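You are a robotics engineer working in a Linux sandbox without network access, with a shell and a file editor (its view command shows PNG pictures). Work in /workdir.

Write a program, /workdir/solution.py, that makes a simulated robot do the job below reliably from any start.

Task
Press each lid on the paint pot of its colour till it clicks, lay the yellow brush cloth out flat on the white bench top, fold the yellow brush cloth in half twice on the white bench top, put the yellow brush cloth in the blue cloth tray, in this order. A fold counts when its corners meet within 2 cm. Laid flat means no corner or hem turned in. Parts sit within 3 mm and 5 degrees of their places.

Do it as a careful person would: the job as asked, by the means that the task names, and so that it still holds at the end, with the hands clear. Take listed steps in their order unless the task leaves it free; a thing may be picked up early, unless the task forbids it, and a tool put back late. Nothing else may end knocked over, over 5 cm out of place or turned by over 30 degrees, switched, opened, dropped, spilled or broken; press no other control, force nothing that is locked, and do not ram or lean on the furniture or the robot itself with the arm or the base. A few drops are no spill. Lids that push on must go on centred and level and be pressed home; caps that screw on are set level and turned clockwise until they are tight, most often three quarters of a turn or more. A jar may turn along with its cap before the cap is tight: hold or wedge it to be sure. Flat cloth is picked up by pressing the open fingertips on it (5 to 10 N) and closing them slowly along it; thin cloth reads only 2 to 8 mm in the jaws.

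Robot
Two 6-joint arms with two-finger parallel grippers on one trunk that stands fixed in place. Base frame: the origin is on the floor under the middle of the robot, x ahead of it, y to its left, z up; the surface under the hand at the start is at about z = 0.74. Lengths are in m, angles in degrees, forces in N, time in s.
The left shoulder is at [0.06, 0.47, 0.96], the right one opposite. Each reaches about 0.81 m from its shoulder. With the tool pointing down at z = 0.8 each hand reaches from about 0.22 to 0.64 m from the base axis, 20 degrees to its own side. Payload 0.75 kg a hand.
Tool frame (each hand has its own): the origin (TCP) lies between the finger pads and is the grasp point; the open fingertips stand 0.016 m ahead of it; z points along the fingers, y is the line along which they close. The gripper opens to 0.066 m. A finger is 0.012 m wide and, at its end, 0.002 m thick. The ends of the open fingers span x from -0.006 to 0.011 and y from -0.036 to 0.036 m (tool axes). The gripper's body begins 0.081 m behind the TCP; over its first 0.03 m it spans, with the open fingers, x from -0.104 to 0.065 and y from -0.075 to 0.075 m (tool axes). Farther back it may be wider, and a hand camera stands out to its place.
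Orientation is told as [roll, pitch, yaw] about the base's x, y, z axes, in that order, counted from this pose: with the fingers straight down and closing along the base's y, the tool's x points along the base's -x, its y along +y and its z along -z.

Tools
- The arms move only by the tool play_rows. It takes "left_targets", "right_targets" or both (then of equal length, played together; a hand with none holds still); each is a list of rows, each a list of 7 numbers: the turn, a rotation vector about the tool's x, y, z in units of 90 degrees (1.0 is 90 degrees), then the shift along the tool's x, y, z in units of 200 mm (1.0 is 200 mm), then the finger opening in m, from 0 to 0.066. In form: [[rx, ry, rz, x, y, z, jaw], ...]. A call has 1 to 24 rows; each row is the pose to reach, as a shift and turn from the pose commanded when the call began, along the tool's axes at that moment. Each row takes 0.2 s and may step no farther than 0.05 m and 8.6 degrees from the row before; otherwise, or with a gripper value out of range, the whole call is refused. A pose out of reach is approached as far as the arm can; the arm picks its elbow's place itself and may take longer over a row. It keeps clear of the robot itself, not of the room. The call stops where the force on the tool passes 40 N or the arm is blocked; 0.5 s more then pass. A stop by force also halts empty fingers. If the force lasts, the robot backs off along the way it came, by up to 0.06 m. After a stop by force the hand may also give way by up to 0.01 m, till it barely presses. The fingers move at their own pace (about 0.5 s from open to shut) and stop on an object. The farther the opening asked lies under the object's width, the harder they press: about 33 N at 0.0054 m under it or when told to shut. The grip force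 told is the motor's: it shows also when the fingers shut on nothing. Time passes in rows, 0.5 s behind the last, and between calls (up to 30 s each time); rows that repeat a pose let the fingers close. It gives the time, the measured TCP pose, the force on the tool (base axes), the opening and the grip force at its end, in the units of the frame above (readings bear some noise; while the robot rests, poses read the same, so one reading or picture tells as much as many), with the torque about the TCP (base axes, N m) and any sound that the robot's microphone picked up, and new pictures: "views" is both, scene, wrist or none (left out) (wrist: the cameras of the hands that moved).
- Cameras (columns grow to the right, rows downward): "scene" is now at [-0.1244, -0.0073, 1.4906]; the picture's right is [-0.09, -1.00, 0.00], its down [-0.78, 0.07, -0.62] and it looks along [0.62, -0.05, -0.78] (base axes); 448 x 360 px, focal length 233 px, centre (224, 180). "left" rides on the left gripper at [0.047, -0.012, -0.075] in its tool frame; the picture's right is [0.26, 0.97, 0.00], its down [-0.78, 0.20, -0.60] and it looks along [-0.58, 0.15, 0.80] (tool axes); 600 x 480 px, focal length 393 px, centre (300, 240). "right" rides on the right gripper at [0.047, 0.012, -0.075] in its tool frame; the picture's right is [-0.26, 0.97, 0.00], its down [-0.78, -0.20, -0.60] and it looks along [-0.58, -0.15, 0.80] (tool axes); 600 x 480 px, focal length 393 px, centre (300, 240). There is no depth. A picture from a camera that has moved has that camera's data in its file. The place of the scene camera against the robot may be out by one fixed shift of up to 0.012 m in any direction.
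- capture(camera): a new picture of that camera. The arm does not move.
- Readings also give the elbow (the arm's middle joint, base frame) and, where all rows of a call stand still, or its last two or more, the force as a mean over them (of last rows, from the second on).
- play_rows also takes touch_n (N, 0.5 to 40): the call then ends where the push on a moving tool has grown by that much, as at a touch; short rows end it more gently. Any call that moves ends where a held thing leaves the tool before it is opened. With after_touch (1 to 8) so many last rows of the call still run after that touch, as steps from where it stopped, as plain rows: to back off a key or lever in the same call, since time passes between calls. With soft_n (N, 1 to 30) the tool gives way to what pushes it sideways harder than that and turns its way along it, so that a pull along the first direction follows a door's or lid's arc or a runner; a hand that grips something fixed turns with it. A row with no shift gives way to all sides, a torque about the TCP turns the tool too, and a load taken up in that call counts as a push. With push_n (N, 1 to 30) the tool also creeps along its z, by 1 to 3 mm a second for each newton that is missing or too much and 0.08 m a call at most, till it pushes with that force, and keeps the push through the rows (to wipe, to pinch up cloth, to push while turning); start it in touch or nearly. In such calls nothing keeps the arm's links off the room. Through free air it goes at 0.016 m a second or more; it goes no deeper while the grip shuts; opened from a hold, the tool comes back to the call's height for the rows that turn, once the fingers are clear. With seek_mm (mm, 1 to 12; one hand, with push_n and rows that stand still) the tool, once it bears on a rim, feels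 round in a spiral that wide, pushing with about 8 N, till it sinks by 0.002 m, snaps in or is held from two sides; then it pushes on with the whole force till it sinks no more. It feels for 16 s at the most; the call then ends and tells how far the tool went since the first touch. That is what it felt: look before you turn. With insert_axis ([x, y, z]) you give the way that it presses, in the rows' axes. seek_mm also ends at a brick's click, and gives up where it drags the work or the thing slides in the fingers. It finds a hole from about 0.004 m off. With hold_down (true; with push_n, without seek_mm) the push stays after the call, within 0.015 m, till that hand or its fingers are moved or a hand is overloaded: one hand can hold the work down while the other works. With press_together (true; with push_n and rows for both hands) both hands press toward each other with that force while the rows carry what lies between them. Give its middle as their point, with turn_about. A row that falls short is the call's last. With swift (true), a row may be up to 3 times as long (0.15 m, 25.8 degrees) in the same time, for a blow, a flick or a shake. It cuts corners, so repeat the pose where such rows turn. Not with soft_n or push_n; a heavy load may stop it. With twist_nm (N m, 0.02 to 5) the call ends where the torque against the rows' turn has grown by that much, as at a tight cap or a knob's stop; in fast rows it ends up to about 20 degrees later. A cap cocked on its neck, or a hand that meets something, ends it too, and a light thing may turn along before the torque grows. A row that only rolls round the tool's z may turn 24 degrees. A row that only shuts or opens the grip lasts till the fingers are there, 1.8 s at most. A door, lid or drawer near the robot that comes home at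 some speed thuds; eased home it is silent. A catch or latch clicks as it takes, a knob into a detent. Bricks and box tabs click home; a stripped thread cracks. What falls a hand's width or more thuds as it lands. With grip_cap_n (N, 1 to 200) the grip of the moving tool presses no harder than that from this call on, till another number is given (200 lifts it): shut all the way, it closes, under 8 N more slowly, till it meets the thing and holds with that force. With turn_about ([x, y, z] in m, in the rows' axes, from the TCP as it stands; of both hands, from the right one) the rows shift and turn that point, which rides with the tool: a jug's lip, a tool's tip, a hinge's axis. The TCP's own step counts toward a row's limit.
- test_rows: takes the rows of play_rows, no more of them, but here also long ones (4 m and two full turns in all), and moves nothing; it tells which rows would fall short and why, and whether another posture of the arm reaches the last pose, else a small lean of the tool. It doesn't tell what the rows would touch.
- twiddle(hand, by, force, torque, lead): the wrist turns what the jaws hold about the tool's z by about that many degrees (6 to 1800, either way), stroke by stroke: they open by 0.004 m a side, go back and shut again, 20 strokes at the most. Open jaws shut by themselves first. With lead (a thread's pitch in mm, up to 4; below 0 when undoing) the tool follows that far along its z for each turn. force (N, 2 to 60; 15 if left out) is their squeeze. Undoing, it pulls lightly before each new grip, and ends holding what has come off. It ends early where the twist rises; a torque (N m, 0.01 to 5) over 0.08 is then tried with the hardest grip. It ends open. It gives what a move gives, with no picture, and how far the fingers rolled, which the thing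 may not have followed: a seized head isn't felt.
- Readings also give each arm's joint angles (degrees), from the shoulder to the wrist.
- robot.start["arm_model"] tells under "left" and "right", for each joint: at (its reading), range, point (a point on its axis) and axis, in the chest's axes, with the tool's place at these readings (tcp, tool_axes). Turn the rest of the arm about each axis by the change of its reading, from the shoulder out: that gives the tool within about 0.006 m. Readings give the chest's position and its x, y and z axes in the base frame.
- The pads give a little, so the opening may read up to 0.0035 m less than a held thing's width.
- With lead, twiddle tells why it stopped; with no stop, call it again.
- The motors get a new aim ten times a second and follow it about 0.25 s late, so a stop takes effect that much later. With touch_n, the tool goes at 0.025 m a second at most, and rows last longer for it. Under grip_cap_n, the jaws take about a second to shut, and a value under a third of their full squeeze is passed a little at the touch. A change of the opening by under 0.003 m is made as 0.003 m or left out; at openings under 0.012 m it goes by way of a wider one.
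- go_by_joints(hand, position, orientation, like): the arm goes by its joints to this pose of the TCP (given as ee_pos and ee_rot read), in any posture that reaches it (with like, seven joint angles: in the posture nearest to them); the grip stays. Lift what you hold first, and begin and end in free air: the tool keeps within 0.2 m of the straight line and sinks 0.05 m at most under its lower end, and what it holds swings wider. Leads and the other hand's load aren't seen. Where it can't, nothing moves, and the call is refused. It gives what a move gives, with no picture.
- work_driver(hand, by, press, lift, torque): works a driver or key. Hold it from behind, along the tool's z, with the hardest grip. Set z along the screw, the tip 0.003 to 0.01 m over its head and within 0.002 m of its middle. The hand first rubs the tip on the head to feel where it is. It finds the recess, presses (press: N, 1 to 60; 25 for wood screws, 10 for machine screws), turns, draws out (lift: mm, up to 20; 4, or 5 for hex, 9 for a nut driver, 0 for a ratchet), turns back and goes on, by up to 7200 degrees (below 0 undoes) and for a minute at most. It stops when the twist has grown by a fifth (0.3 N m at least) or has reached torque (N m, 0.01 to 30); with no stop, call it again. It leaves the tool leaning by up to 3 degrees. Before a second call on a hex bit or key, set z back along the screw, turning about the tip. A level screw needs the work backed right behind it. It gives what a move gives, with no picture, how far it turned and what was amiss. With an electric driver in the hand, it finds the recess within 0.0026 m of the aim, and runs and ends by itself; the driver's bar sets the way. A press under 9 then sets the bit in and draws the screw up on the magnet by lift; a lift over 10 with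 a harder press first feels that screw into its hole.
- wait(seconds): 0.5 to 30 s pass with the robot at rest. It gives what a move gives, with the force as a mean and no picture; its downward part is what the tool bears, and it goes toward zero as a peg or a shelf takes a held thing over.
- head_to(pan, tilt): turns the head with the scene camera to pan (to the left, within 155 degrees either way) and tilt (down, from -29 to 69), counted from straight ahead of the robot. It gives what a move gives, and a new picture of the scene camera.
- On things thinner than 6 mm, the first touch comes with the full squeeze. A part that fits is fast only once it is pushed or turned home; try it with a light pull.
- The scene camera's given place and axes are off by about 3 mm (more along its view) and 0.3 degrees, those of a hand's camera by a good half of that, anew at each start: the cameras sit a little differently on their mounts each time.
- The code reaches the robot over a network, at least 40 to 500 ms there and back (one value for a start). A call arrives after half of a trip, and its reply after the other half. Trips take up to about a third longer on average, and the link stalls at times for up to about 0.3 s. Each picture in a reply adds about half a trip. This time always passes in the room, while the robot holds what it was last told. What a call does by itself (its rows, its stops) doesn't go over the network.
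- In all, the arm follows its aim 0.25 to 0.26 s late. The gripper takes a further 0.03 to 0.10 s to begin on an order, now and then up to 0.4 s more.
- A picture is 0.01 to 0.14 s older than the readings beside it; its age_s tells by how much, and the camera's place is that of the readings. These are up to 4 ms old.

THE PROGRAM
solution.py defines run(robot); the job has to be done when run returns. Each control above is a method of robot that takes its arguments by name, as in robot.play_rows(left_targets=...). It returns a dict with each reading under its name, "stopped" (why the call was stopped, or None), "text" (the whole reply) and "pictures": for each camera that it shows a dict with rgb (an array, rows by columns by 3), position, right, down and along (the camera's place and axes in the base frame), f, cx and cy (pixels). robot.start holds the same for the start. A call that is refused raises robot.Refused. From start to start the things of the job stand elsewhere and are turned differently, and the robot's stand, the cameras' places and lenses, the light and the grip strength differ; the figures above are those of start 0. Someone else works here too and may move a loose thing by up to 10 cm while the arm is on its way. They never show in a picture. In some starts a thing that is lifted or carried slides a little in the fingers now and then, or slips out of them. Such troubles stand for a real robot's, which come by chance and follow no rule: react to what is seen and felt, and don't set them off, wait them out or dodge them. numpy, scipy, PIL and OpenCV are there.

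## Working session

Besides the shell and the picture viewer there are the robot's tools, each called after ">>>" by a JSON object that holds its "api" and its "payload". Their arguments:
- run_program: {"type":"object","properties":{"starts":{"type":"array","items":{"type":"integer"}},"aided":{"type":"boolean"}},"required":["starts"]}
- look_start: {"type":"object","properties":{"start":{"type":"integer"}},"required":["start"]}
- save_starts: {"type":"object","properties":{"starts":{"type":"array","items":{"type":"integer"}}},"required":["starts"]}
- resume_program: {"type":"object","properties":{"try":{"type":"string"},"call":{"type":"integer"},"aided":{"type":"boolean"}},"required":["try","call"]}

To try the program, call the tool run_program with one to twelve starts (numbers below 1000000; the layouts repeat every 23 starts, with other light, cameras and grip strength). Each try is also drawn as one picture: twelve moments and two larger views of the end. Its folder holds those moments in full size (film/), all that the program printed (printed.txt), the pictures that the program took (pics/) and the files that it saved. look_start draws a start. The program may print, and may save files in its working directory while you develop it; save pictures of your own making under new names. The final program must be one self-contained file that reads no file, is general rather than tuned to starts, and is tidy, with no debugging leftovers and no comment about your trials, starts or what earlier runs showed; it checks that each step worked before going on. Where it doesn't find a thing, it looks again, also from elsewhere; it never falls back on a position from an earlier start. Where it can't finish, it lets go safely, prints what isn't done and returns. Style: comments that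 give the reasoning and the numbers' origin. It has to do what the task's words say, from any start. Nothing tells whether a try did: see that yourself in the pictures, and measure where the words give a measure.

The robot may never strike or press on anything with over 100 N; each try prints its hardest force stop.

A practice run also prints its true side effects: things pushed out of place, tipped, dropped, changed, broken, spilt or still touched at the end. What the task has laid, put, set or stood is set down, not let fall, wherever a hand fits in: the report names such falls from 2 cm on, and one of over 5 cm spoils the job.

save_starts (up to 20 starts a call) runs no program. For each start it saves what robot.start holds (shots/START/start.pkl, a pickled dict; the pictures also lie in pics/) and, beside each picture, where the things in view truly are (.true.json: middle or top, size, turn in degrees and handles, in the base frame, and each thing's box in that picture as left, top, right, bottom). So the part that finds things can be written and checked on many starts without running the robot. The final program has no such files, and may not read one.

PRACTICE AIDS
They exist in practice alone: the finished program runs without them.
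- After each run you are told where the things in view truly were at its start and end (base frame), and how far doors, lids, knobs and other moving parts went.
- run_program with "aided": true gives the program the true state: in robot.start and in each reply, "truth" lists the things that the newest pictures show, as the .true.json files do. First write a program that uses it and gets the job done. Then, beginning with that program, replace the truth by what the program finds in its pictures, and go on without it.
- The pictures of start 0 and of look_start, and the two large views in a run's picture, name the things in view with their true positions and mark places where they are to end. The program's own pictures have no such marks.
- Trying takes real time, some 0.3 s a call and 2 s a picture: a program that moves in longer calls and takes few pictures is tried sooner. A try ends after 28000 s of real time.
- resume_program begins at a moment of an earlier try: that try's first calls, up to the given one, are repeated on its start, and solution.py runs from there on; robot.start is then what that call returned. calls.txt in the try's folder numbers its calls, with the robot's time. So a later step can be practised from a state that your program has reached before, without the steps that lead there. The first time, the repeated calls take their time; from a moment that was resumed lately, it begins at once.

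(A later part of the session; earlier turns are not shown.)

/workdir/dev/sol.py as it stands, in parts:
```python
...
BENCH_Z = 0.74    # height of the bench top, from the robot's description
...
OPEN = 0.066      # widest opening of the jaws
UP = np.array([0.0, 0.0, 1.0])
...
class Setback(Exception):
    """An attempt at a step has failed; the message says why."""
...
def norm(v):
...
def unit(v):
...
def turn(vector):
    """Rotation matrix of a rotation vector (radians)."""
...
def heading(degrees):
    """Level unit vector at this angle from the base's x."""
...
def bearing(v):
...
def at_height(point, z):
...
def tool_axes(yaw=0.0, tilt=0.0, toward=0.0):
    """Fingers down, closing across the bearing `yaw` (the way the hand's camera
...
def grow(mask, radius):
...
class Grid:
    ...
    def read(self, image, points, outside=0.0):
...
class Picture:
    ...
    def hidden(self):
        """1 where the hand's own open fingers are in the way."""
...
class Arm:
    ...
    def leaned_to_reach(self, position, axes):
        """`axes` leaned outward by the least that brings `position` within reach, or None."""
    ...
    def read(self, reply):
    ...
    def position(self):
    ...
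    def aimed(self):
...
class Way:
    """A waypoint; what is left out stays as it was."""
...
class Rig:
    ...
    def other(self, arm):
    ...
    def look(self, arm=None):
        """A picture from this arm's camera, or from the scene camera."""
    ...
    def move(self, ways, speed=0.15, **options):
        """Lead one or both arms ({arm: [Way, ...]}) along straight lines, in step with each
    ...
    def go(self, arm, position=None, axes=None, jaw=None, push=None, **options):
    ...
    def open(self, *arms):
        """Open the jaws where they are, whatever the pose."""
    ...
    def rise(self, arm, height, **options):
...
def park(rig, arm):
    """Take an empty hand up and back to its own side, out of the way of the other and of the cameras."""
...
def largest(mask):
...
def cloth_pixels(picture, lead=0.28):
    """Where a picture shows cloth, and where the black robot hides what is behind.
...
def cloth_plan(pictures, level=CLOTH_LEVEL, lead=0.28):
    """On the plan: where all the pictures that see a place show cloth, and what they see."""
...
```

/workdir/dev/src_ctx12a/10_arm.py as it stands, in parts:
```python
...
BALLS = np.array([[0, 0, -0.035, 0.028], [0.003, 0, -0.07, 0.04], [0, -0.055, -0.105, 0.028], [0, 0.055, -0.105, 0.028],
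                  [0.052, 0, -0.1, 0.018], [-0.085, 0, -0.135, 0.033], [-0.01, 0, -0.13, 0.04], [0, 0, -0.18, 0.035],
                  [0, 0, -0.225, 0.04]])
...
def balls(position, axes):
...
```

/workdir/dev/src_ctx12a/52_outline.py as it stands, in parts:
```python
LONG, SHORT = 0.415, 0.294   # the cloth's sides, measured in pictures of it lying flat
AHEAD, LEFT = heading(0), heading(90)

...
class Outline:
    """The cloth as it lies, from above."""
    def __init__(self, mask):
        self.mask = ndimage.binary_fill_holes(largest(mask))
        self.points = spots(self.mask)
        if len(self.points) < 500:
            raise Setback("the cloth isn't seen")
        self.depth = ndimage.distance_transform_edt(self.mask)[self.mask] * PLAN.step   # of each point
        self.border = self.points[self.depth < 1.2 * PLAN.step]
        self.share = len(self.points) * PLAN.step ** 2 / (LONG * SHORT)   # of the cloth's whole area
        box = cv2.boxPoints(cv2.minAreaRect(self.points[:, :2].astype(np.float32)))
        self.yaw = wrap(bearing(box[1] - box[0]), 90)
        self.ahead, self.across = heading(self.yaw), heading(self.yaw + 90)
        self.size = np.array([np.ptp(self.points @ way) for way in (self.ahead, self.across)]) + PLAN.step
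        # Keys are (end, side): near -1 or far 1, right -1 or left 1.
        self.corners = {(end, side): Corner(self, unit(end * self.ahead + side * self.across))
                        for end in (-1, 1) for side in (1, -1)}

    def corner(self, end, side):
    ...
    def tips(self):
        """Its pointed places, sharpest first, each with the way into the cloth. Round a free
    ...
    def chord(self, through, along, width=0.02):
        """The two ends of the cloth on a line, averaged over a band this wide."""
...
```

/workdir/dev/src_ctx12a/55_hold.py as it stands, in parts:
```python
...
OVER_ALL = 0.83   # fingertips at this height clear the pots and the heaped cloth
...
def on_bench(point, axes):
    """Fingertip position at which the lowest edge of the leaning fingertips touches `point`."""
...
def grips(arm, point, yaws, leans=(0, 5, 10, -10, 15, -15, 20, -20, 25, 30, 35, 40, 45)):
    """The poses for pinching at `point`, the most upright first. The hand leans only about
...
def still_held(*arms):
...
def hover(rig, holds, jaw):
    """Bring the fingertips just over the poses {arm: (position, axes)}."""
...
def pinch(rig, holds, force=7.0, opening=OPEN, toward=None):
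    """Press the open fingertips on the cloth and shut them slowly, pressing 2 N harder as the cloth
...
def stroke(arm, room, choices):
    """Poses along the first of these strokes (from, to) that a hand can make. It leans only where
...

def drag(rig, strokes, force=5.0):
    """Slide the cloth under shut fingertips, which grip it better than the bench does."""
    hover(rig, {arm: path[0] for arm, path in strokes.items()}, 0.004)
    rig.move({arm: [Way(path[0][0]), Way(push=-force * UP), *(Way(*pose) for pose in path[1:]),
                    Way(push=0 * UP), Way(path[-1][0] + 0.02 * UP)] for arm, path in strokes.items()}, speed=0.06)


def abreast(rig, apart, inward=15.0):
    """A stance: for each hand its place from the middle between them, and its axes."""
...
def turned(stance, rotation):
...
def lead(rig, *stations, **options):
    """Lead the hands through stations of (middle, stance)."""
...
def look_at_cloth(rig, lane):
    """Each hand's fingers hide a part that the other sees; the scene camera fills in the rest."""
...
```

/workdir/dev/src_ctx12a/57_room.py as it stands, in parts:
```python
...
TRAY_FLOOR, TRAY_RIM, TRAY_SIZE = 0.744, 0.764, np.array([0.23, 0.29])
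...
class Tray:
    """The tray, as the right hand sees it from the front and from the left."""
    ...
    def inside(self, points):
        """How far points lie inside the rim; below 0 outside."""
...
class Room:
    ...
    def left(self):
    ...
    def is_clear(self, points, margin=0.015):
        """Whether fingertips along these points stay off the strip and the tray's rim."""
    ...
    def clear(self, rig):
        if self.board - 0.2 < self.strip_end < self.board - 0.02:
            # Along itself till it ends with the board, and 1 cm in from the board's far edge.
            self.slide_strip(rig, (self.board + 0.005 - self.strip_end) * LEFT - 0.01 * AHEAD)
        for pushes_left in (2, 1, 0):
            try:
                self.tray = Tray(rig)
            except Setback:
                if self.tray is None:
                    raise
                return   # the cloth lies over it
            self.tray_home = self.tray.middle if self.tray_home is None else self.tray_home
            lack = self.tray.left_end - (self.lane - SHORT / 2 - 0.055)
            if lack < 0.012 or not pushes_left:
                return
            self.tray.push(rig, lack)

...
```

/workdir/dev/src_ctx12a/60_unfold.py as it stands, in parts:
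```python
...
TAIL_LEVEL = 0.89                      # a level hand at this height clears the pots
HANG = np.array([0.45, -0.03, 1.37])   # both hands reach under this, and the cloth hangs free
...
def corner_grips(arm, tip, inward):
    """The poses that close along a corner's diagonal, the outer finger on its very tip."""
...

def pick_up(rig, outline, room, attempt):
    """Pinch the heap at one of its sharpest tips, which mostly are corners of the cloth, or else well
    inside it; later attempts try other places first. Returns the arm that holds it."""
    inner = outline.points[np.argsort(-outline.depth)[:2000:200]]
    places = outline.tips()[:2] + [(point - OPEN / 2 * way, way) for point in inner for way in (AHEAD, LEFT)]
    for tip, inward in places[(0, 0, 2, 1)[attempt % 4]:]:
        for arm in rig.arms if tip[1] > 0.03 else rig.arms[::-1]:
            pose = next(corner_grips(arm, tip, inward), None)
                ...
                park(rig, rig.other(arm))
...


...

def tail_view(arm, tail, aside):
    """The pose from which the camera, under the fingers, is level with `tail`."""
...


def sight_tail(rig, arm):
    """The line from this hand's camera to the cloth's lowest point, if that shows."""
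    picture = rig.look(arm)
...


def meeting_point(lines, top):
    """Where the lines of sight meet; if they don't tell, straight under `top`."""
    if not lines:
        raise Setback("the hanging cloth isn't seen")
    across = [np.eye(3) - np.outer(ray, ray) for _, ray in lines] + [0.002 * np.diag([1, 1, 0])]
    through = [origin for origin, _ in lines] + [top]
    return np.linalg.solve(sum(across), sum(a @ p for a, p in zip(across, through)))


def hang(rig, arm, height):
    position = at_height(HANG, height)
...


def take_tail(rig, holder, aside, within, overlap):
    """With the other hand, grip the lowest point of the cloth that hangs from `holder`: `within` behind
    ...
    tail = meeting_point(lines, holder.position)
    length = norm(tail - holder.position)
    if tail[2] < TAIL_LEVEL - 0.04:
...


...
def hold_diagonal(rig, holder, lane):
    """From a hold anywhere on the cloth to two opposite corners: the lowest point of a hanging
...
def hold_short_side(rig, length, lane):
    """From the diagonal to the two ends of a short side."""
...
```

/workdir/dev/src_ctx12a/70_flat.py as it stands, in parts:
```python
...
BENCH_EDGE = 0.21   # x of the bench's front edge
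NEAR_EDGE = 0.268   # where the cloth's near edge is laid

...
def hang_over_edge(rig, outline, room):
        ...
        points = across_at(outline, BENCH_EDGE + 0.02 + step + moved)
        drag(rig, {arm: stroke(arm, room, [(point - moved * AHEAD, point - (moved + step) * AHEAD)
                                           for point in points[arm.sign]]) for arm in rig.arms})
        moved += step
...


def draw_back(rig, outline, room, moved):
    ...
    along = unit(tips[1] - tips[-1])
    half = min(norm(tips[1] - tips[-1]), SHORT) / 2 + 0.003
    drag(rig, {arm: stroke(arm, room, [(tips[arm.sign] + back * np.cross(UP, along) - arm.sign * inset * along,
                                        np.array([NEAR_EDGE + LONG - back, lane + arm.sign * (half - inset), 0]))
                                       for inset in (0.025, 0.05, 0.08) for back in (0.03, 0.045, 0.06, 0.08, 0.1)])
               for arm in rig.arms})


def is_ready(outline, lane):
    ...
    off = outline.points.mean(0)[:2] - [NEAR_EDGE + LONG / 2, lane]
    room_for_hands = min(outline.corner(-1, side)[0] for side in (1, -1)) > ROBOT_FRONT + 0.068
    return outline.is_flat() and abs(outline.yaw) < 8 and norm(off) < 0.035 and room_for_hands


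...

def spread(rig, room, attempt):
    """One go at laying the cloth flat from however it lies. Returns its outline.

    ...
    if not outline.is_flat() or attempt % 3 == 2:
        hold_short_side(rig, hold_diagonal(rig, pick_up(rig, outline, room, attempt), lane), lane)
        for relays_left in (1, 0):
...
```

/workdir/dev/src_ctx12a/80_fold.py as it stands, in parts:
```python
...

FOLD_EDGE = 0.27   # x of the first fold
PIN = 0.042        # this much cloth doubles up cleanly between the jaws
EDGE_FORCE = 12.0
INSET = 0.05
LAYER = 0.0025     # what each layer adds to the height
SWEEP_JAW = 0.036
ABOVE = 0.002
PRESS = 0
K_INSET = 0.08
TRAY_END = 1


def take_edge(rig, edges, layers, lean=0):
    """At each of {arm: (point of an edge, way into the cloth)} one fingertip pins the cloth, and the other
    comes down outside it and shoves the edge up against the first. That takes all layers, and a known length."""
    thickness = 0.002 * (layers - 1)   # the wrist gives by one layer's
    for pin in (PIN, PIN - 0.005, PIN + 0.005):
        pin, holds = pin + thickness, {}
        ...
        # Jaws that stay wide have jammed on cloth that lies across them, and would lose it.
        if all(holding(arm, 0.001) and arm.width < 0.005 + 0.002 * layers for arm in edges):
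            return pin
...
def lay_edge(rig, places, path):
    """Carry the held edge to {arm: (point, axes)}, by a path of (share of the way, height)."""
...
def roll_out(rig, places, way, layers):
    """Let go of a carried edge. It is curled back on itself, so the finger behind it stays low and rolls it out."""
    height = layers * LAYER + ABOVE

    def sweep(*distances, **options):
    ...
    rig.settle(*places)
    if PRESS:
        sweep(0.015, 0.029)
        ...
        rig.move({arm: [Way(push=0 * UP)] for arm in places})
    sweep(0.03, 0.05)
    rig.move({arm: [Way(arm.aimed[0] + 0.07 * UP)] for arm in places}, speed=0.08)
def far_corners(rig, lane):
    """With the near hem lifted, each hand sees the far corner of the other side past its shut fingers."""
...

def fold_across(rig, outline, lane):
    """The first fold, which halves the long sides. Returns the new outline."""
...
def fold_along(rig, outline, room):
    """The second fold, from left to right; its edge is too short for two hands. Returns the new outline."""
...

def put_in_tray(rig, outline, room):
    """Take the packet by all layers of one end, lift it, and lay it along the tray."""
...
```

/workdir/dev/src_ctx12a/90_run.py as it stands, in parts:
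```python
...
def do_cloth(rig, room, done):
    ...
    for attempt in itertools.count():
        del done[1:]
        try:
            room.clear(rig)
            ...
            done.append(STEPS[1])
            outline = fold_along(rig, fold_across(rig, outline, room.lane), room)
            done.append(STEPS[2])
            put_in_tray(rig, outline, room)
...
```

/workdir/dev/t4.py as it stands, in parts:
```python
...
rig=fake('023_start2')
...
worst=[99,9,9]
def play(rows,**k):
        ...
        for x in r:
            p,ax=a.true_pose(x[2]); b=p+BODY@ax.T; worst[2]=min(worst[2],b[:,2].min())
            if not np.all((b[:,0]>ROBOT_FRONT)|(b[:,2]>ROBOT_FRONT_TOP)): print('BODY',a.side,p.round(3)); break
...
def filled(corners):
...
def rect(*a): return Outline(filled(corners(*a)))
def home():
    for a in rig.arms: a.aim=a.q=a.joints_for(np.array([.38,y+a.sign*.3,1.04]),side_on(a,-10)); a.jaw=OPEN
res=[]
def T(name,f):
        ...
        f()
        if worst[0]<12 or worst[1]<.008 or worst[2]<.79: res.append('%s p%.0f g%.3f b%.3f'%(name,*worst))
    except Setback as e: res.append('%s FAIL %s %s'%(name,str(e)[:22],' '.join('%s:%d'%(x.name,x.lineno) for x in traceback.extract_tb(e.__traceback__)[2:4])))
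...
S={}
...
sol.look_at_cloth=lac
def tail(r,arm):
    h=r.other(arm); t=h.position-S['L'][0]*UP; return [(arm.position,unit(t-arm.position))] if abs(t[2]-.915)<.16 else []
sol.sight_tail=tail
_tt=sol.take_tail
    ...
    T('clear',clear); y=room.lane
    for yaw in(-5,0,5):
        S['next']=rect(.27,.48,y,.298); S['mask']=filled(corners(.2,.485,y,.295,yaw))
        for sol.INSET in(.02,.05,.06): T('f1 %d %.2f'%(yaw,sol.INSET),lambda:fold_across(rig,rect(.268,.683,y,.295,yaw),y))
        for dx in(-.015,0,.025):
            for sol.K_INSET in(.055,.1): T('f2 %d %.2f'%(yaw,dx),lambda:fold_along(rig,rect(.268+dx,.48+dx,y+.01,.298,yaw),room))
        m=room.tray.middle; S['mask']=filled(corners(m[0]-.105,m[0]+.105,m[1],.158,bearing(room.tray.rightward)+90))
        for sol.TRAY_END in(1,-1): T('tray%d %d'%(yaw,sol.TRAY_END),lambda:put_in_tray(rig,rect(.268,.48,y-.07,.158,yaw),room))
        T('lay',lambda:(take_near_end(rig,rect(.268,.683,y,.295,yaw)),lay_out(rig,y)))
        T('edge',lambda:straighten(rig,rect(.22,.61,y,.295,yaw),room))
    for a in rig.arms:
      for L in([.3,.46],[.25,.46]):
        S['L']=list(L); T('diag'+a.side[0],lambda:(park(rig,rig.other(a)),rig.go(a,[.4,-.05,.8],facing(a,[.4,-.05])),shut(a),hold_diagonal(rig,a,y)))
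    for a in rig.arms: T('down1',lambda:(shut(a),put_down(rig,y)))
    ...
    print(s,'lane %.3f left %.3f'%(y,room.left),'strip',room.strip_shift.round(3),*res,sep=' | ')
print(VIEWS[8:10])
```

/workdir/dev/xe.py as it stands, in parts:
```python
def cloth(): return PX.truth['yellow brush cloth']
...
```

View /workdir/dev/a.png

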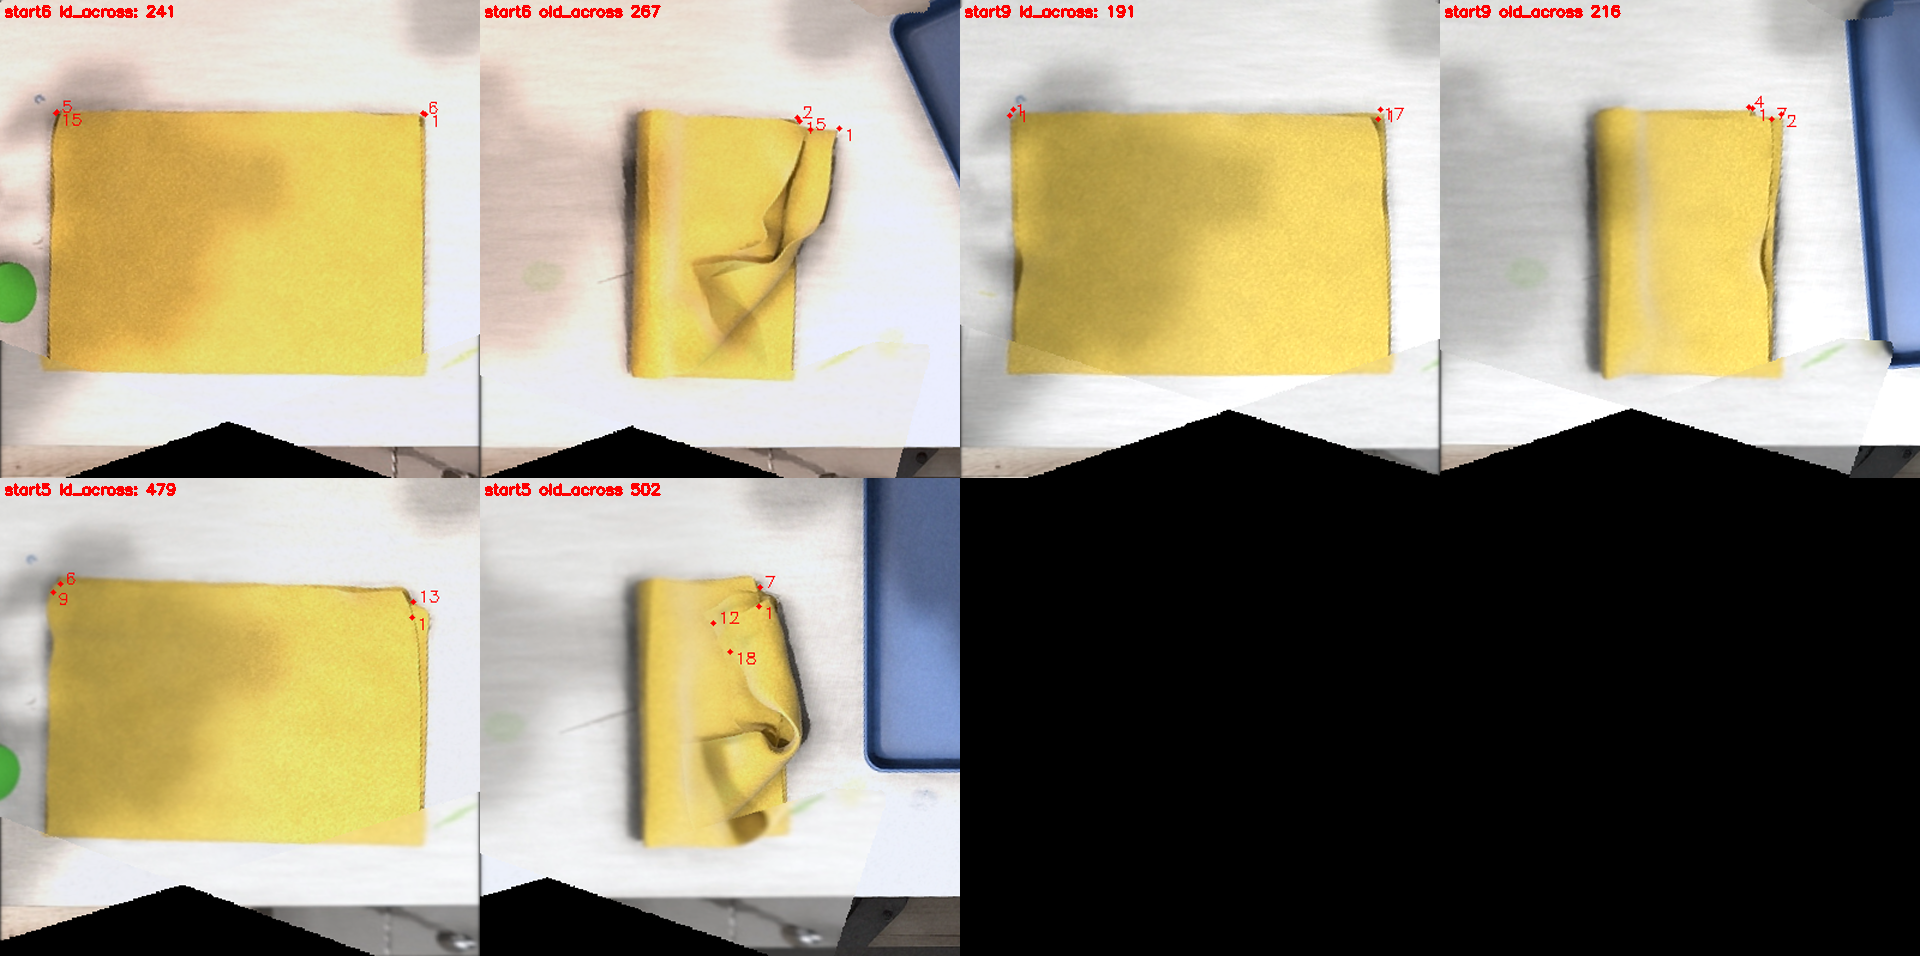

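```bash
cd /workdir; grep -h -B1 "SETBACK the cloth is out of reach stroke\|SETBACK the cloth doesn't reach" runs/029_start*/log.txt | cut -c1-170; cd dev; python3 v15.py 4 029_start1:122 029_start11:339 029_start12:142 029_start0:596 && echo ok
```

```text
[609 1171/2619] OUT straighten:draw_back share 0.76 [310. 345.] yaw 1 0011  open 0.77 d [276. 244. 260. 281. 368. 381.] top 0.768
[609 1171/2619] SETBACK the cloth doesn't reach the bench's edge across_at<hang_over_edge<straighten<spread<_run_code
--
[122 264/688] OUT spread:lay_out share 0.75 [377. 294.] yaw 1 0101  open 0.77 d [373. 247. 253. 249. 427. 360.] top 0.771
[125 277/709] SETBACK the cloth is out of reach stroke<draw_back<straighten<spread<_run_code
--
[400 860/2326] RAISED [ 1  8  3 17] open 1 top 0.757
[401 864/2327] SETBACK the cloth is out of reach stroke<tap_test<_run_code<_run_module_as_main
--
[339 651/1743] OUT spread:lay_out share 0.72 [406. 315.] yaw 9 0001  open 0.73 d [382. 261. 229. 211. 420. 315.] top 0.775
[339 651/1743] SETBACK the cloth is out of reach stroke<hang_over_edge<straighten<spread<_run_code
--
[142 301/637] OUT spread:lay_out share 0.71 [386. 319.] yaw 2 0001  open 0.74 d [393. 271. 230. 258. 432. 362.] top 0.772
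[142 301/637] SETBACK the cloth is out of reach stroke<hang_over_edge<straighten<spread<_run_code
ok
```

View /workdir/dev/a.png

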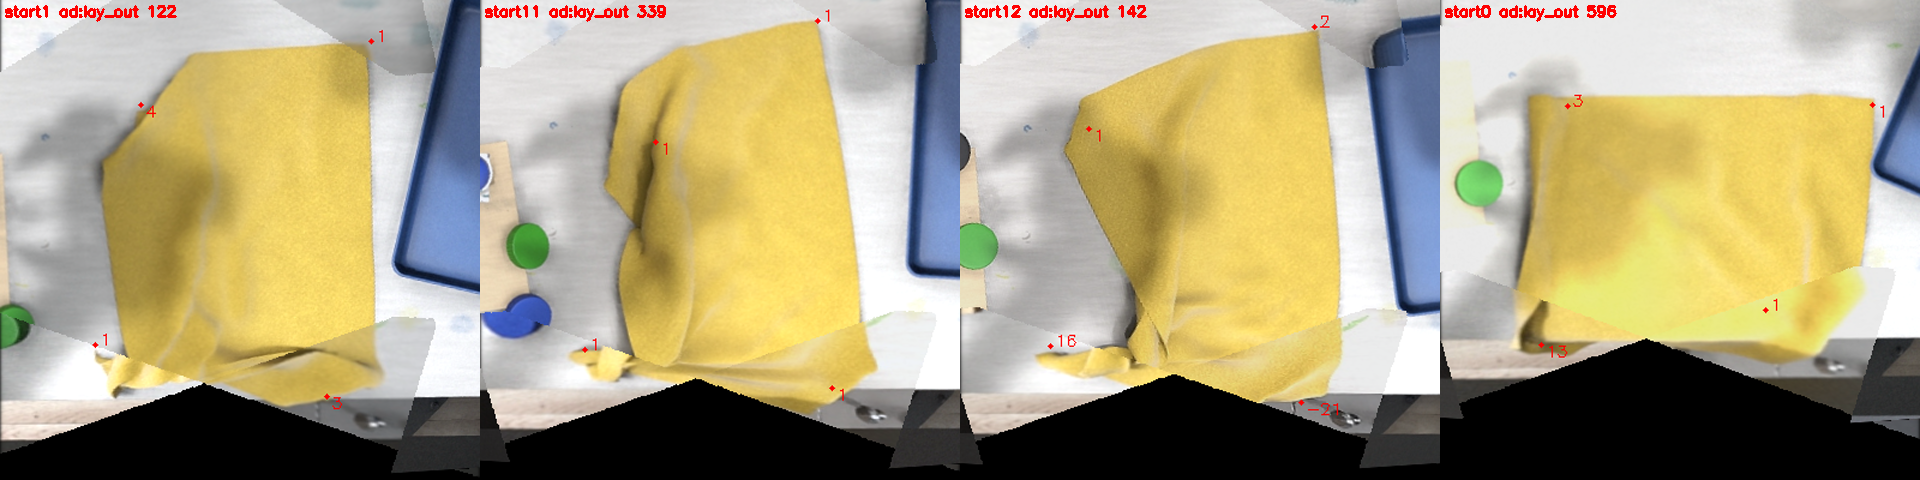

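```bash
cd /workdir; cp -r src dev/src_ctx12; python3 - <<'E'
import re
def sub(f,a,b):
    s=open(f).read(); assert s.count(a)==1,(f,a,s.count(a)); open(f,'w').write(s.replace(a,b))
def between(f,a,b,new):
    s=open(f).read(); i=s.index(a); j=s.index(b,i) if b else len(s); open(f,'w').write(s[:i]+new+s[j:])

f='src/60_unfold.py'
between(f,'def pick_up','def tail_view','''def pick_up(rig, outline, room, tip_number):
    """Pinch the heap at one of its sharpest tips, which mostly are corners of the cloth. Layers that were
    folded together hang together, though; without a `tip_number` the top one alone is pinched, lightly
    and well inside. Returns the arm that holds it."""
    inner = outline.points[np.argsort(-outline.depth)[:2000:200]]
    places = [(point - OPEN / 2 * way, way) for point in inner for way in (outline.ahead, outline.across)]
    force, raised = 4.0, LAYER * min(1 / outline.share - 1, 3)
    if tip_number is not None:
        places, force, raised = outline.tips()[tip_number:2] + places, 7.0, 0.0
    for tip, inward in places:
        for arm in rig.arms if tip[1] > 0.03 else rig.arms[::-1]:
            pose = next(corner_grips(arm, tip, inward), None)
            if pose and room.is_clear(pose[0] + np.outer(np.linspace(-0.035, 0.035, 5), pose[1][:, 1])):
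                park(rig, rig.other(arm))
                pinch(rig, {arm: (pose[0] + raised * UP, pose[1])}, force)
                still_held(arm)
                return arm
    raise Setback("the cloth is out of reach")


def sight_tail(rig, arm):
    """The line from this hand's camera to the lowest cloth that shows, or None; and whether
    the cloth ends there, rather than behind a finger or at the picture's edge."""
    picture = rig.look(arm)
    pixels = np.argwhere(largest(cloth_pixels(picture)[0]))[:, ::-1]
    if len(pixels) < 300:
        return None, False
    rays = unit(picture.rays(pixels))
    lowest = rays[:, 2] < rays[:, 2].min() + 0.004
    u, v = pixels[lowest].mean(0).round().astype(int)
    covered = grow(np.pad(picture.hidden(), 1, constant_values=1), 5)[v + 1, u + 1]
    return (picture.position, unit(rays[lowest].mean(0))), not covered


''')
between(f,'def sight_tail(rig, arm):\n    """The line from this hand\'s camera to the cloth\'s lowest','def hang(','''def meeting_point(lines, top):
    """Where the lines of sight meet; if they don't tell, straight under `top`."""
    across = [np.eye(3) - np.outer(ray, ray) for _, ray in lines] + [0.002 * np.diag([1, 1, 0])]
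    through = [origin for origin, _ in lines] + [top]
    return np.linalg.solve(sum(across), sum(a @ p for a, p in zip(across, through)))


''')
between(f,'def take_tail','    length = norm(tail - holder.position)','''def find_tail(rig, holder, aside):
    """Bring the lowest point of the cloth that hangs from `holder` level with the other hand's
    camera, and sight it from two sides."""
    arm = rig.other(holder)
    for _ in range(5):
        line = sight_tail(rig, arm)[0]
        if line is None:   # a short tail hangs above the picture
            hang(rig, holder, max(holder.position[2] - 0.13, 1.02))
            continue
        tail = meeting_point([line], holder.position)
        hang(rig, holder, np.clip(holder.position[2] + TAIL_LEVEL - tail[2], 1.02, HANG[2]))
        lines = []
        for angle in (0, aside) if aside else (28, 0):
            rig.go(arm, *tail_view(arm, at_height(tail, TAIL_LEVEL), angle))
            line, whole = sight_tail(rig, arm)
            lines += [line] * whole
        if len(lines) == 2:
            return meeting_point(lines, holder.position)
    raise Setback("the hanging cloth isn't seen")


def take_tail(rig, holder, aside, within, overlap):
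    """With the other hand, grip the lowest point of the cloth that hangs from `holder`: `within` behind
    the fingertips and `overlap` past them. Returns how far that point is from the holder's fingertips."""
    arm, tail = rig.other(holder), find_tail(rig, holder, aside)
''')

f='src/52_outline.py'
sub(f,'''AHEAD, LEFT = heading(0), heading(90)''','''LAYER = 0.002                # what each layer adds to the height, by the jaws' readings
AHEAD, LEFT = heading(0), heading(90)''')
sub(f,'''        self.ahead, self.across = heading''','''        self.middle = at_height(box.mean(0), BENCH_Z)
        self.ahead, self.across = heading''')

f='src/55_hold.py'
sub(f,'''def drag(rig, strokes, force=5.0):
    """Slide the cloth under shut fingertips, which grip it better than the bench does."""
    hover(rig, {arm: path[0] for arm, path in strokes.items()}, 0.004)''','''def drag(rig, strokes, force=5.0, jaw=0.004):
    """Slide the cloth, with all its layers, under fingertips, which grip it better than the bench does."""
    hover(rig, {arm: path[0] for arm, path in strokes.items()}, jaw)''')

f='src/57_room.py'
sub(f,'(self.lane - SHORT / 2 - 0.055)','(self.lane - SHORT / 2 - 0.075)')

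f='src/70_flat.py'
sub(f,'NEAR_EDGE = 0.268 ','NEAR_EDGE = 0.272 ')
sub(f,'''        drag(rig, {arm: stroke(arm, room, [(point - moved * AHEAD, point - (moved + step) * AHEAD)
                                           for point in points[arm.sign]]) for arm in rig.arms})''',
'''        drag(rig, {arm: stroke(arm, room, [(point + (farther - moved) * AHEAD, point + (farther - moved - step) * AHEAD)
                                           for farther in (0, 0.025, 0.05) for point in points[arm.sign]])
                   for arm in rig.arms})''')
sub(f,'''    half = min(norm(tips[1] - tips[-1]), SHORT) / 2 + 0.003
''','''    half = min(norm(tips[1] - tips[-1]), SHORT) / 2 + 0.009   # the soft arms then keep the far hem taut
    places = [*itertools.product((0.025, 0.05, 0.08), (0.03, 0.045, 0.06, 0.08, 0.1)), (0.025, 0.15), (0.025, 0.2)]
''')
sub(f,'for inset in (0.025, 0.05, 0.08) for back in (0.03, 0.045, 0.06, 0.08, 0.1)])','for inset, back in places])')
sub(f,'ROBOT_FRONT + 0.068','ROBOT_FRONT + 0.072')
sub(f,'def spread(rig, room, attempt):','def spread(rig, room, attempt, layered):')
sub(f,'''        hold_short_side(rig, hold_diagonal(rig, pick_up(rig, outline, room, attempt), lane), lane)''','''        holder = pick_up(rig, outline, room, None if layered or attempt % 4 == 2 else int(attempt % 4 == 3))
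        hold_short_side(rig, hold_diagonal(rig, holder, lane), lane)''')

f='src/80_fold.py'
between(f,'FOLD_EDGE =','def take_edge','''FOLD_EDGE = 0.27   # x of the first fold
PIN = 0.042        # this much cloth doubles up cleanly between the jaws
EDGE_FORCE = 12.0
INSET = 0.02       # from a corner to the fingers; a longer end flops over
SWEEP_JAW = 0.036
K_INSET = 0.045
TURN_HANDS = 2
TOW_PIN = 0.042


''')
sub(f,'def take_edge(rig, edges, layers, lean=0):','def take_edge(rig, edges, layers, lean=0, pins=(PIN, PIN - 0.005, PIN + 0.005)):')
sub(f,'thickness = 0.002 * (layers - 1)','thickness = LAYER * (layers - 1)')
sub(f,'for pin in (PIN, PIN - 0.005, PIN + 0.005):','for pin in pins:')
sub(f,'0.005 + 0.002 * layers','0.005 + LAYER * layers')
sub(f,'height = layers * LAYER + ABOVE','height = layers * LAYER + 0.003')
between(f,'    if PRESS:','    sweep(0.03, 0.05)','')
between(f,'def fold_across',None,'''def take_hem(rig, outline, layers, left_inset):
    """Take the near edge by both ends. Returns the length that is doubled up, and the hands' stance."""
    along = unit(outline.corner(-1, 1) - outline.corner(-1, -1))
    points = {rig.left: outline.corner(-1, 1) - left_inset * along, rig.right: outline.corner(-1, -1) + INSET * along}
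    apart = norm(points[rig.left] - points[rig.right])
    lean = int(np.interp(apart, [0.12, 0.17, 0.2], [30, 20, 15]))   # keeps the hands' bodies 1 cm apart
    pin = take_edge(rig, {arm: (point, np.cross(along, UP)) for arm, point in points.items()}, layers, lean)
    return pin, apart, lean


def lay_hem(rig, middle, way, stance, path, layers):
    """Carry the held edge over, so that the fingers are on either side of `middle`, and let go of it."""
    places = {arm: (middle + offset, axes)
              for arm, (offset, axes) in turned(stance, turn(np.radians(bearing(way)) * UP)).items()}
    lay_edge(rig, places, path)
    roll_out(rig, places, way, layers)


def fold_first(rig, outline, lane):
    """Fold the near end onto the far one. Returns the new outline."""
    pin, apart, lean = take_hem(rig, outline, 1, INSET)
    # Lifting the hem this high draws the far one in to where the packet is to end.
    lead(rig, *(([FOLD_EDGE + ahead, lane, BENCH_Z + height], abreast(rig, apart, inward))
                for ahead, height, inward in ((0.01, 0.07, 15), (-0.005, 0.145, 20), (-0.025, 0.24, 28))), speed=0.08)
    corners = far_corners(rig, lane)
    way = np.cross(unit(corners[rig.left] - corners[rig.right]), UP)
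    lead(rig, ([FOLD_EDGE - 0.01, lane, BENCH_Z + 0.19], abreast(rig, apart, 20)), speed=0.08)
    lay_hem(rig, (corners[rig.left] + corners[rig.right]) / 2 - (pin - 0.005) * way, way, abreast(rig, apart, lean),
            [(0.25, 0.16), (0.55, 0.115), (0.8, 0.07), (0.97, 0.03), (1, 0.007)], 2)
    return look_at_cloth(rig, lane)


def twirl(rig, stations):
    """Slide and turn the packet under the open fingertips of the right hand, through stations of (middle, angle)."""
    arm = rig.right
    park(rig, rig.left)
    for yaw in (0, -90, 90):
        path = [next(grips(arm, middle, [yaw + angle]), None) for middle, angle in stations]
        if all(path):
            return drag(rig, {arm: path}, 6.0, OPEN)
    raise Setback("the cloth is out of reach")


def turn_half_fold(rig, outline, room):
    """Turn the packet left by a quarter turn, which brings a short edge to the hands and the corners to the
    left. It ends as far left as there is room, for the left hand's sake. Returns the new outline."""
    stations = []
    for share, angle in zip(np.linspace(0, 1, 7), np.linspace(outline.yaw, 90, 7)):
        reach = abs(np.array([heading(angle), heading(angle + 90)]).T) @ outline.size / 2
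        goal = np.array([NEAR_EDGE + reach[0], min(room.left - 0.015, 0.11) - reach[1], BENCH_Z])
        stations.append((outline.middle + min(3 * share, 1) * (goal - outline.middle), angle))
    if TURN_HANDS == 1:
        twirl(rig, stations)
        return look_at_cloth(rig, room.lane)
    strokes = {arm: [] for arm in rig.arms}
    for (middle, angle), (arm, yaw) in itertools.product(stations, ((rig.left, -100), (rig.right, 0))):
        point = middle + arm.sign * 0.115 * heading(angle + 90)
        axes = arm.leaned_to_reach(point, tool_axes(yaw + angle))
        if axes is None:
            raise Setback("the cloth is out of reach")
        strokes[arm].append((on_bench(point, axes) + LAYER * UP, axes))
    drag(rig, strokes)
    return look_at_cloth(rig, room.lane)


def fold_second(rig, outline, lane):
    """Fold the near edge onto the far one once more, minding the left end, where the four corners meet."""
    pin, apart, lean = take_hem(rig, outline, 2, K_INSET)
    along = unit(outline.corner(1, 1) - outline.corner(1, -1))
    way = np.cross(along, UP)
    middle = outline.corner(1, 1) - (K_INSET + apart / 2) * along - (pin + 0.005) * way
    lay_hem(rig, middle, way, abreast(rig, apart, lean),
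            [(0.1, 0.045), (0.3, 0.085), (0.52, 0.1), (0.75, 0.08), (0.93, 0.045), (1, 0.012)], 4)
    return look_at_cloth(rig, lane)


def bring_to_tray(rig, outline, room):
    """Turn the packet left again and slide it up to the tray, with the second fold facing it."""
    tray = room.tray
    goal = at_height(tray.middle - (TRAY_SIZE[0] / 2 + 0.045 + SHORT / 4) * tray.rightward, BENCH_Z)
    twirl(rig, [(outline.middle + share * (goal - outline.middle), angle) for share, angle in
                zip(np.linspace(0, 1, 7), np.linspace(outline.yaw, bearing(-tray.rightward), 7))])
    return look_at_cloth(rig, room.lane - 0.08)


def put_in_tray(rig, outline, room):
    """Tow the packet over the rim by its second fold, which holds all four layers together."""
    arm, tray = rig.right, room.tray
    park(rig, rig.left)
    way = max((outline.ahead, -outline.ahead, -outline.across), key=lambda side: side @ tray.rightward)
    back, edge = outline.chord(outline.middle, way, 0.06)
    pin = take_edge(rig, {arm: (edge, -way)}, 4, pins=(TOW_PIN, TOW_PIN + 0.005, TOW_PIN - 0.005))
    way, start = tray.rightward, arm.aimed[0]
    end = tray.middle + (norm(edge - back) / 2 - pin) * way
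    axes = tool_axes(bearing(way) + 90)
    rig.move({arm: [Way(at_height(start + 0.02 * way, TRAY_RIM + 0.025)), Way(at_height(end - 0.03 * way, TRAY_RIM + 0.025), axes),
                    Way(at_height(end, TRAY_FLOOR + 5 * LAYER))]}, speed=0.06)
    still_held(arm)
    let_go_in_tray(rig, end, way)
    room.tray = Tray(rig)
    packet = Outline(cloth_plan(room.tray.pictures, TRAY_FLOOR + 0.006)[0])
    if room.tray.inside(packet.border).min() < 0 or abs(packet.share / outline.share - 1) > 0.2:
        raise Setback("the cloth doesn't lie folded in the tray")


def let_go_in_tray(rig, end, way):
    """Open toward the fold, and smooth the doubled-up edge down with shut fingers."""
    arm = rig.right
    rig.go(arm, arm.aimed[0] + 0.025 * way, jaw=0.05, speed=0.04)
    rig.rise(arm, 0.81)
    smooth_fold(rig, end, way)


def smooth_fold(rig, end, way):
    arm, level = rig.right, TRAY_FLOOR + 4 * LAYER + 0.003
    axes = turn(np.radians(-20) * np.cross(way, UP)) @ tool_axes(bearing(way) + 90)
    rig.move({arm: [Way(at_height(end - 0.02 * way, 0.81), axes, 0.004), Way(at_height(end - 0.02 * way, level)),
                    Way(at_height(end + 0.055 * way, level)), Way(at_height(end + 0.055 * way, OVER_ALL))]}, speed=0.05)
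''')
f='src/90_run.py'
sub(f,'''        del done[1:]
''','''        layered = len(done) > 1
        del done[1:]
''')
sub(f,'spread(rig, room, attempt)','spread(rig, room, attempt, layered)')
sub(f,'''            outline = fold_along(rig, fold_across(rig, outline, room.lane), room)
''','''            outline = turn_half_fold(rig, fold_first(rig, outline, room.lane), room)
            outline = fold_second(rig, outline, room.lane)
''')
sub(f,'put_in_tray(rig, outline, room)','put_in_tray(rig, bring_to_tray(rig, outline, room), room)')

f='dev/t4.py'
between(f,"    for yaw in(-5,0,5):","        T('lay'","""    for yaw in(-5,0,5):
        S['next']=rect(.27,.48,y,.298); S['mask']=filled(corners(.2,.485,y,.295,yaw))
        T('f1 %d'%yaw,lambda:fold_first(rig,rect(.272,.687,y,.295,yaw),y))
        c=min(room.left-.015,.11)-.105
        for dx in(-.015,0.02):
            for sol.TURN_HANDS in(1,2): T('turn%d %d %.2f'%(sol.TURN_HANDS,yaw,dx),lambda:turn_half_fold(rig,rect(.268+dx,.48+dx,y+.01,.298,yaw),room))
        for dx,dy in((-.008,0),(.012,-.015)):
            for sol.K_INSET in(.02,.045,.065): T('f2 %d %.2f %.3f'%(yaw,dx,sol.K_INSET),lambda:fold_second(rig,rect(.272+dx,.567+dx,c+dy,.208,yaw),y))
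        T('bring %d'%yaw,lambda:bring_to_tray(rig,rect(.41,.565,c,.21,yaw),room))
        m=room.tray.middle; ty=bearing(room.tray.rightward)+90; S['mask']=filled(corners(m[0]-.105,m[0]+.105,m[1],.158,ty)); m=m-.235*room.tray.rightward
        T('tray %d'%yaw,lambda:put_in_tray(rig,rect(m[0]-.105,m[0]+.105,m[1],.158,ty+yaw),room))
""")
between(f,"def tail(r,arm)","sol.sight_tail","""def tail(r,arm):
    h=r.other(arm); t=h.position-S['L'][0]*UP; return ((arm.position,unit(t-arm.position)),True) if abs(t[2]-.915)<.16 else (None,False)
""")
sub(f,"rect(.268,.683,y,.295,yaw)),lay_out","rect(.272,.687,y,.295,yaw)),lay_out")
sub(f,"print(VIEWS[8:10])","")
E
./build.sh final; cd dev; python3 undef.py sol.py; time python3 t4.py 0 1 2 20
```

```text
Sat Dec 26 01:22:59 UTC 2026
unused: ['run']
long lines: [316, 877, 1492, 2100]
0 | lane -0.085 left 0.101 | strip | [0. 0. 0.] | push 0.027 | f2 -5 -0.01 0.045 p16 g0.016 b0.780 | f2 -5 -0.01 0.065 p15 g0.019 b0.760 | f2 -5 0.01 0.020 p20 g0.016 b0.771 | f2 -5 0.01 0.045 FAIL the cloth is out of re fold_second:2076 lay_hem:2020 | f2 -5 0.01 0.065 FAIL the cloth is out of re fold_second:2076 lay_hem:2020 | edge p23 g0.084 b0.771 | f2 0 -0.01 0.065 p19 g0.018 b0.782 | f2 0 0.01 0.045 p21 g0.015 b0.771 | f2 0 0.01 0.065 FAIL the cloth is out of re fold_second:2076 lay_hem:2020 | edge p23 g0.082 b0.771 | f2 5 0.01 0.045 p24 g0.019 b0.787 | f2 5 0.01 0.065 p22 g0.022 b0.769 | edge p23 g0.076 b0.771
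1 | lane -0.085 left 0.110 | strip | [0. 0. 0.] | push 0.069 | f2 -5 -0.01 0.045 p16 g0.019 b0.783 | f2 -5 -0.01 0.065 p15 g0.022 b0.765 | f2 -5 0.01 0.020 p22 g0.012 b0.779 | f2 -5 0.01 0.045 p18 g0.016 b0.752 | f2 -5 0.01 0.065 FAIL the cloth is out of re fold_second:2076 lay_hem:2020 | edge p23 g0.084 b0.771 | f2 0 -0.01 0.065 p19 g0.018 b0.787 | f2 0 0.01 0.045 p21 g0.015 b0.779 | f2 0 0.01 0.065 p21 g0.018 b0.755 | edge p23 g0.082 b0.771 | f2 5 0.01 0.065 p22 g0.019 b0.777 | edge p23 g0.076 b0.771
2 | lane -0.085 left 0.096 | strip | [0. 0. 0.] | f2 -5 -0.01 0.045 p15 g0.019 b0.774 | f2 -5 -0.01 0.065 p15 g0.022 b0.748 | f2 -5 0.01 0.020 p21 g0.012 b0.770 | f2 -5 0.01 0.045 FAIL the cloth is out of re fold_second:2076 lay_hem:2020 | f2 -5 0.01 0.065 FAIL the cloth is out of re fold_second:2076 lay_hem:2020 | edge p23 g0.084 b0.771 | f2 0 -0.01 0.065 p19 g0.018 b0.778 | f2 0 0.01 0.020 p23 g0.012 b0.788 | f2 0 0.01 0.045 p21 g0.015 b0.767 | f2 0 0.01 0.065 FAIL the cloth is out of re fold_second:2076 lay_hem:2020 | edge p23 g0.082 b0.771 | f2 5 0.01 0.045 p24 g0.016 b0.786 | f2 5 0.01 0.065 p23 g0.019 b0.767 | edge p23 g0.076 b0.771
20 | lane -0.085 left 0.170 | strip | [0. 0. 0.] | push 0.132 | f2 -5 -0.01 0.065 p15 g0.019 b0.778 | f2 -5 0.01 0.020 p22 g0.016 b0.786 | f2 -5 0.01 0.045 p18 g0.019 b0.765 | f2 -5 0.01 0.065 FAIL the cloth is out of re fold_second:2076 lay_hem:2020 | bring -5 p51 g0.325 b0.789 | edge p23 g0.084 b0.771 | f2 0 0.01 0.045 p21 g0.015 b0.786 | f2 0 0.01 0.065 p20 g0.018 b0.769 | edge p23 g0.082 b0.771 | f2 5 0.01 0.045 p22 g0.019 b0.789 | f2 5 0.01 0.065 p20 g0.022 b0.783 | edge p23 g0.076 b0.771
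real	0m46.766s
user	0m46.762s
sys	0m0.100s
```

```bash
cd /workdir; cat > dev/ed.py <<'E'
def sub(f,a,b):
    s=open(f).read(); assert s.count(a)==1,(f,a,s.count(a)); open(f,'w').write(s.replace(a,b))
def between(f,a,b,new):
    s=open(f).read(); i=s.index(a); j=s.index(b,i) if b else len(s); open(f,'w').write(s[:i]+new+s[j:])
E
python3 - <<'E'
import sys; sys.path.insert(0,'dev')
from ed import *
f='src/80_fold.py'
sub(f,'def take_hem(rig, outline, layers, left_inset):','def take_hem(rig, outline, layers, insets):')
sub(f,'''    points = {rig.left: outline.corner(-1, 1) - left_inset * along, rig.right: outline.corner(-1, -1) + INSET * along}''',
'''    points = {arm: outline.corner(-1, arm.sign) - arm.sign * inset * along for arm, inset in zip(rig.arms, insets)}''')
sub(f,'take_hem(rig, outline, 1, INSET)','take_hem(rig, outline, 1, (INSET, INSET))')
sub(f,'take_hem(rig, outline, 2, K_INSET)','take_hem(rig, outline, 2, (0.016, K_INSET))')
sub(f,'''    """Turn the packet left by a quarter turn, which brings a short edge to the hands and the corners to the
    left. It ends as far left as there is room, for the left hand's sake. Returns the new outline."""''',
'''    """Turn the packet to the right, which brings a short edge to the hands. It ends as far left as there is
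    room and 6 degrees short of a quarter turn, for the left hand's reach. Returns the new outline."""''')
sub(f,'np.linspace(outline.yaw, 90, 7)','np.linspace(outline.yaw, -84, 7)')
sub(f,'min(room.left - 0.015, 0.11) - reach[1]','min(room.left - 0.012 + 0.008 * share, 0.13) - reach[1]')
sub(f,'[NEAR_EDGE + reach[0],','[NEAR_EDGE - 0.005 + reach[0],')
sub(f,'((rig.left, -100), (rig.right, 0))','((rig.left, -10), (rig.right, 90))')
sub(f,'arm.sign * 0.115 * heading(angle + 90)','arm.sign * 0.12 * heading(angle + 128)')
sub(f,'for yaw in (0, -90, 90):','for yaw in (0, 90, -90):')
sub(f,'minding the left end','minding the right end')
sub(f,'outline.corner(1, 1) - (K_INSET + apart / 2) * along','outline.corner(1, -1) + (K_INSET + apart / 2) * along')
sub(f,'Turn the packet left again and','Turn the packet back and')
sub(f,'np.linspace(outline.yaw, bearing(-tray.rightward), 7)','np.linspace(outline.yaw, bearing(-tray.rightward), 7)')
f='dev/t4.py'
sub(f,"worst[2]=min(worst[2],b[:,2].min())","worst[2]=min(worst[2],(balls(p,ax)[2:,2]-BALLS[2:,3]).min())")
sub(f,"c=min(room.left-.015,.11)-.105","c=min(room.left-.004,.13)-.119")
sub(f,"rect(.272+dx,.567+dx,c+dy,.208,yaw)","rect(.277+dx,.572+dx,c+dy,.208,yaw+6)")
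sub(f,"((-.008,0),(.012,-.015))","((-.006,0),(.012,-.015))")
sub(f,"rect(.41,.565,c,.21,yaw)","rect(.415,.57,c,.21,yaw+6)")
sub(f,"worst[2]<.79:","worst[2]<.783:")
E
./build.sh final; cd dev; time python3 t4.py 0 5 9 14 | sed 's/| edge p[^|]*//g'
```

```text
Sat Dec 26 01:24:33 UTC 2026
0 | lane -0.085 left 0.101 | strip | [0. 0. 0.] | push 0.027 | f2 5 0.01 0.065 p17 g0.018 b0.777 
5 | lane -0.085 left 0.099 | strip | [0. 0. 0.] | f2 5 0.01 0.065 p18 g0.018 b0.779 
9 | lane -0.085 left 0.130 | strip | [0. 0. 0.] | push 0.020 | f2 0 0.01 0.065 p18 g0.021 b0.772 | f2 5 -0.01 0.045 p19 g0.016 b0.781 | f2 5 -0.01 0.065 FAIL the cloth is out of re fold_second:2076 lay_hem:2020 | f2 5 0.01 0.045 p19 g0.019 b0.771 | f2 5 0.01 0.065 FAIL the cloth is out of re fold_second:2076 lay_hem:2020 
14 | lane -0.085 left 0.116 | strip | [0. 0. 0.] | f2 5 -0.01 0.065 p17 g0.019 b0.767 | f2 5 0.01 0.065 FAIL the cloth is out of re fold_second:2076 lay_hem:2020 
real	0m45.627s
user	0m45.665s
sys	0m0.080s
```

```bash
cd /workdir; python3 - <<'E'
import sys; sys.path.insert(0,'dev')
from ed import *
f='src/80_fold.py'
sub(f,'-84, 7','-87, 7'); sub(f,'6 degrees short','3 degrees short'); sub(f,'0.008 * share, 0.13)','0.008 * share, 0.095)')
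f='dev/t4.py'
sub(f,"c=min(room.left-.004,.13)-.119","c=min(room.left-.004,.095)-.112")
sub(f,"rect(.277+dx,.572+dx,c+dy,.208,yaw+6)","rect(.272+dx,.567+dx,c+dy,.208,yaw+3)")
sub(f,"    for a in rig.arms:\n      for L","    for a in rig.arms*(s==0):\n      for L")
sub(f,"        T('lay'","        if s: continue\n        T('lay'")
E
./build.sh final; cd dev; (python3 t4.py 0 1 2 6 11 > /tmp/a & python3 t4.py 12 15 16 22 9 >/tmp/b; wait); cat /tmp/a /tmp/b | sed 's/| edge p[^|]*//g; s/the cloth is out of re//g'
```

```text
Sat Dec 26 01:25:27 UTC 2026
0 | lane -0.085 left 0.101 | strip | [0. 0. 0.] | push 0.027 
1 | lane -0.085 left 0.110 | strip | [0. 0. 0.] | push 0.069
2 | lane -0.085 left 0.096 | strip | [0. 0. 0.]
6 | lane -0.085 left 0.106 | strip | [0. 0. 0.]
11 | lane -0.085 left 0.096 | strip | [0. 0. 0.]
12 | lane -0.085 left 0.114 | strip | [0. 0. 0.] | push 0.046
15 | lane -0.085 left 0.104 | strip | [0. 0. 0.] | push 0.041
16 | lane -0.085 left 0.095 | strip | [0. 0. 0.]
22 | lane -0.085 left 0.110 | strip | [0. 0. 0.]
9 | lane -0.085 left 0.130 | strip | [0. 0. 0.] | push 0.020
```

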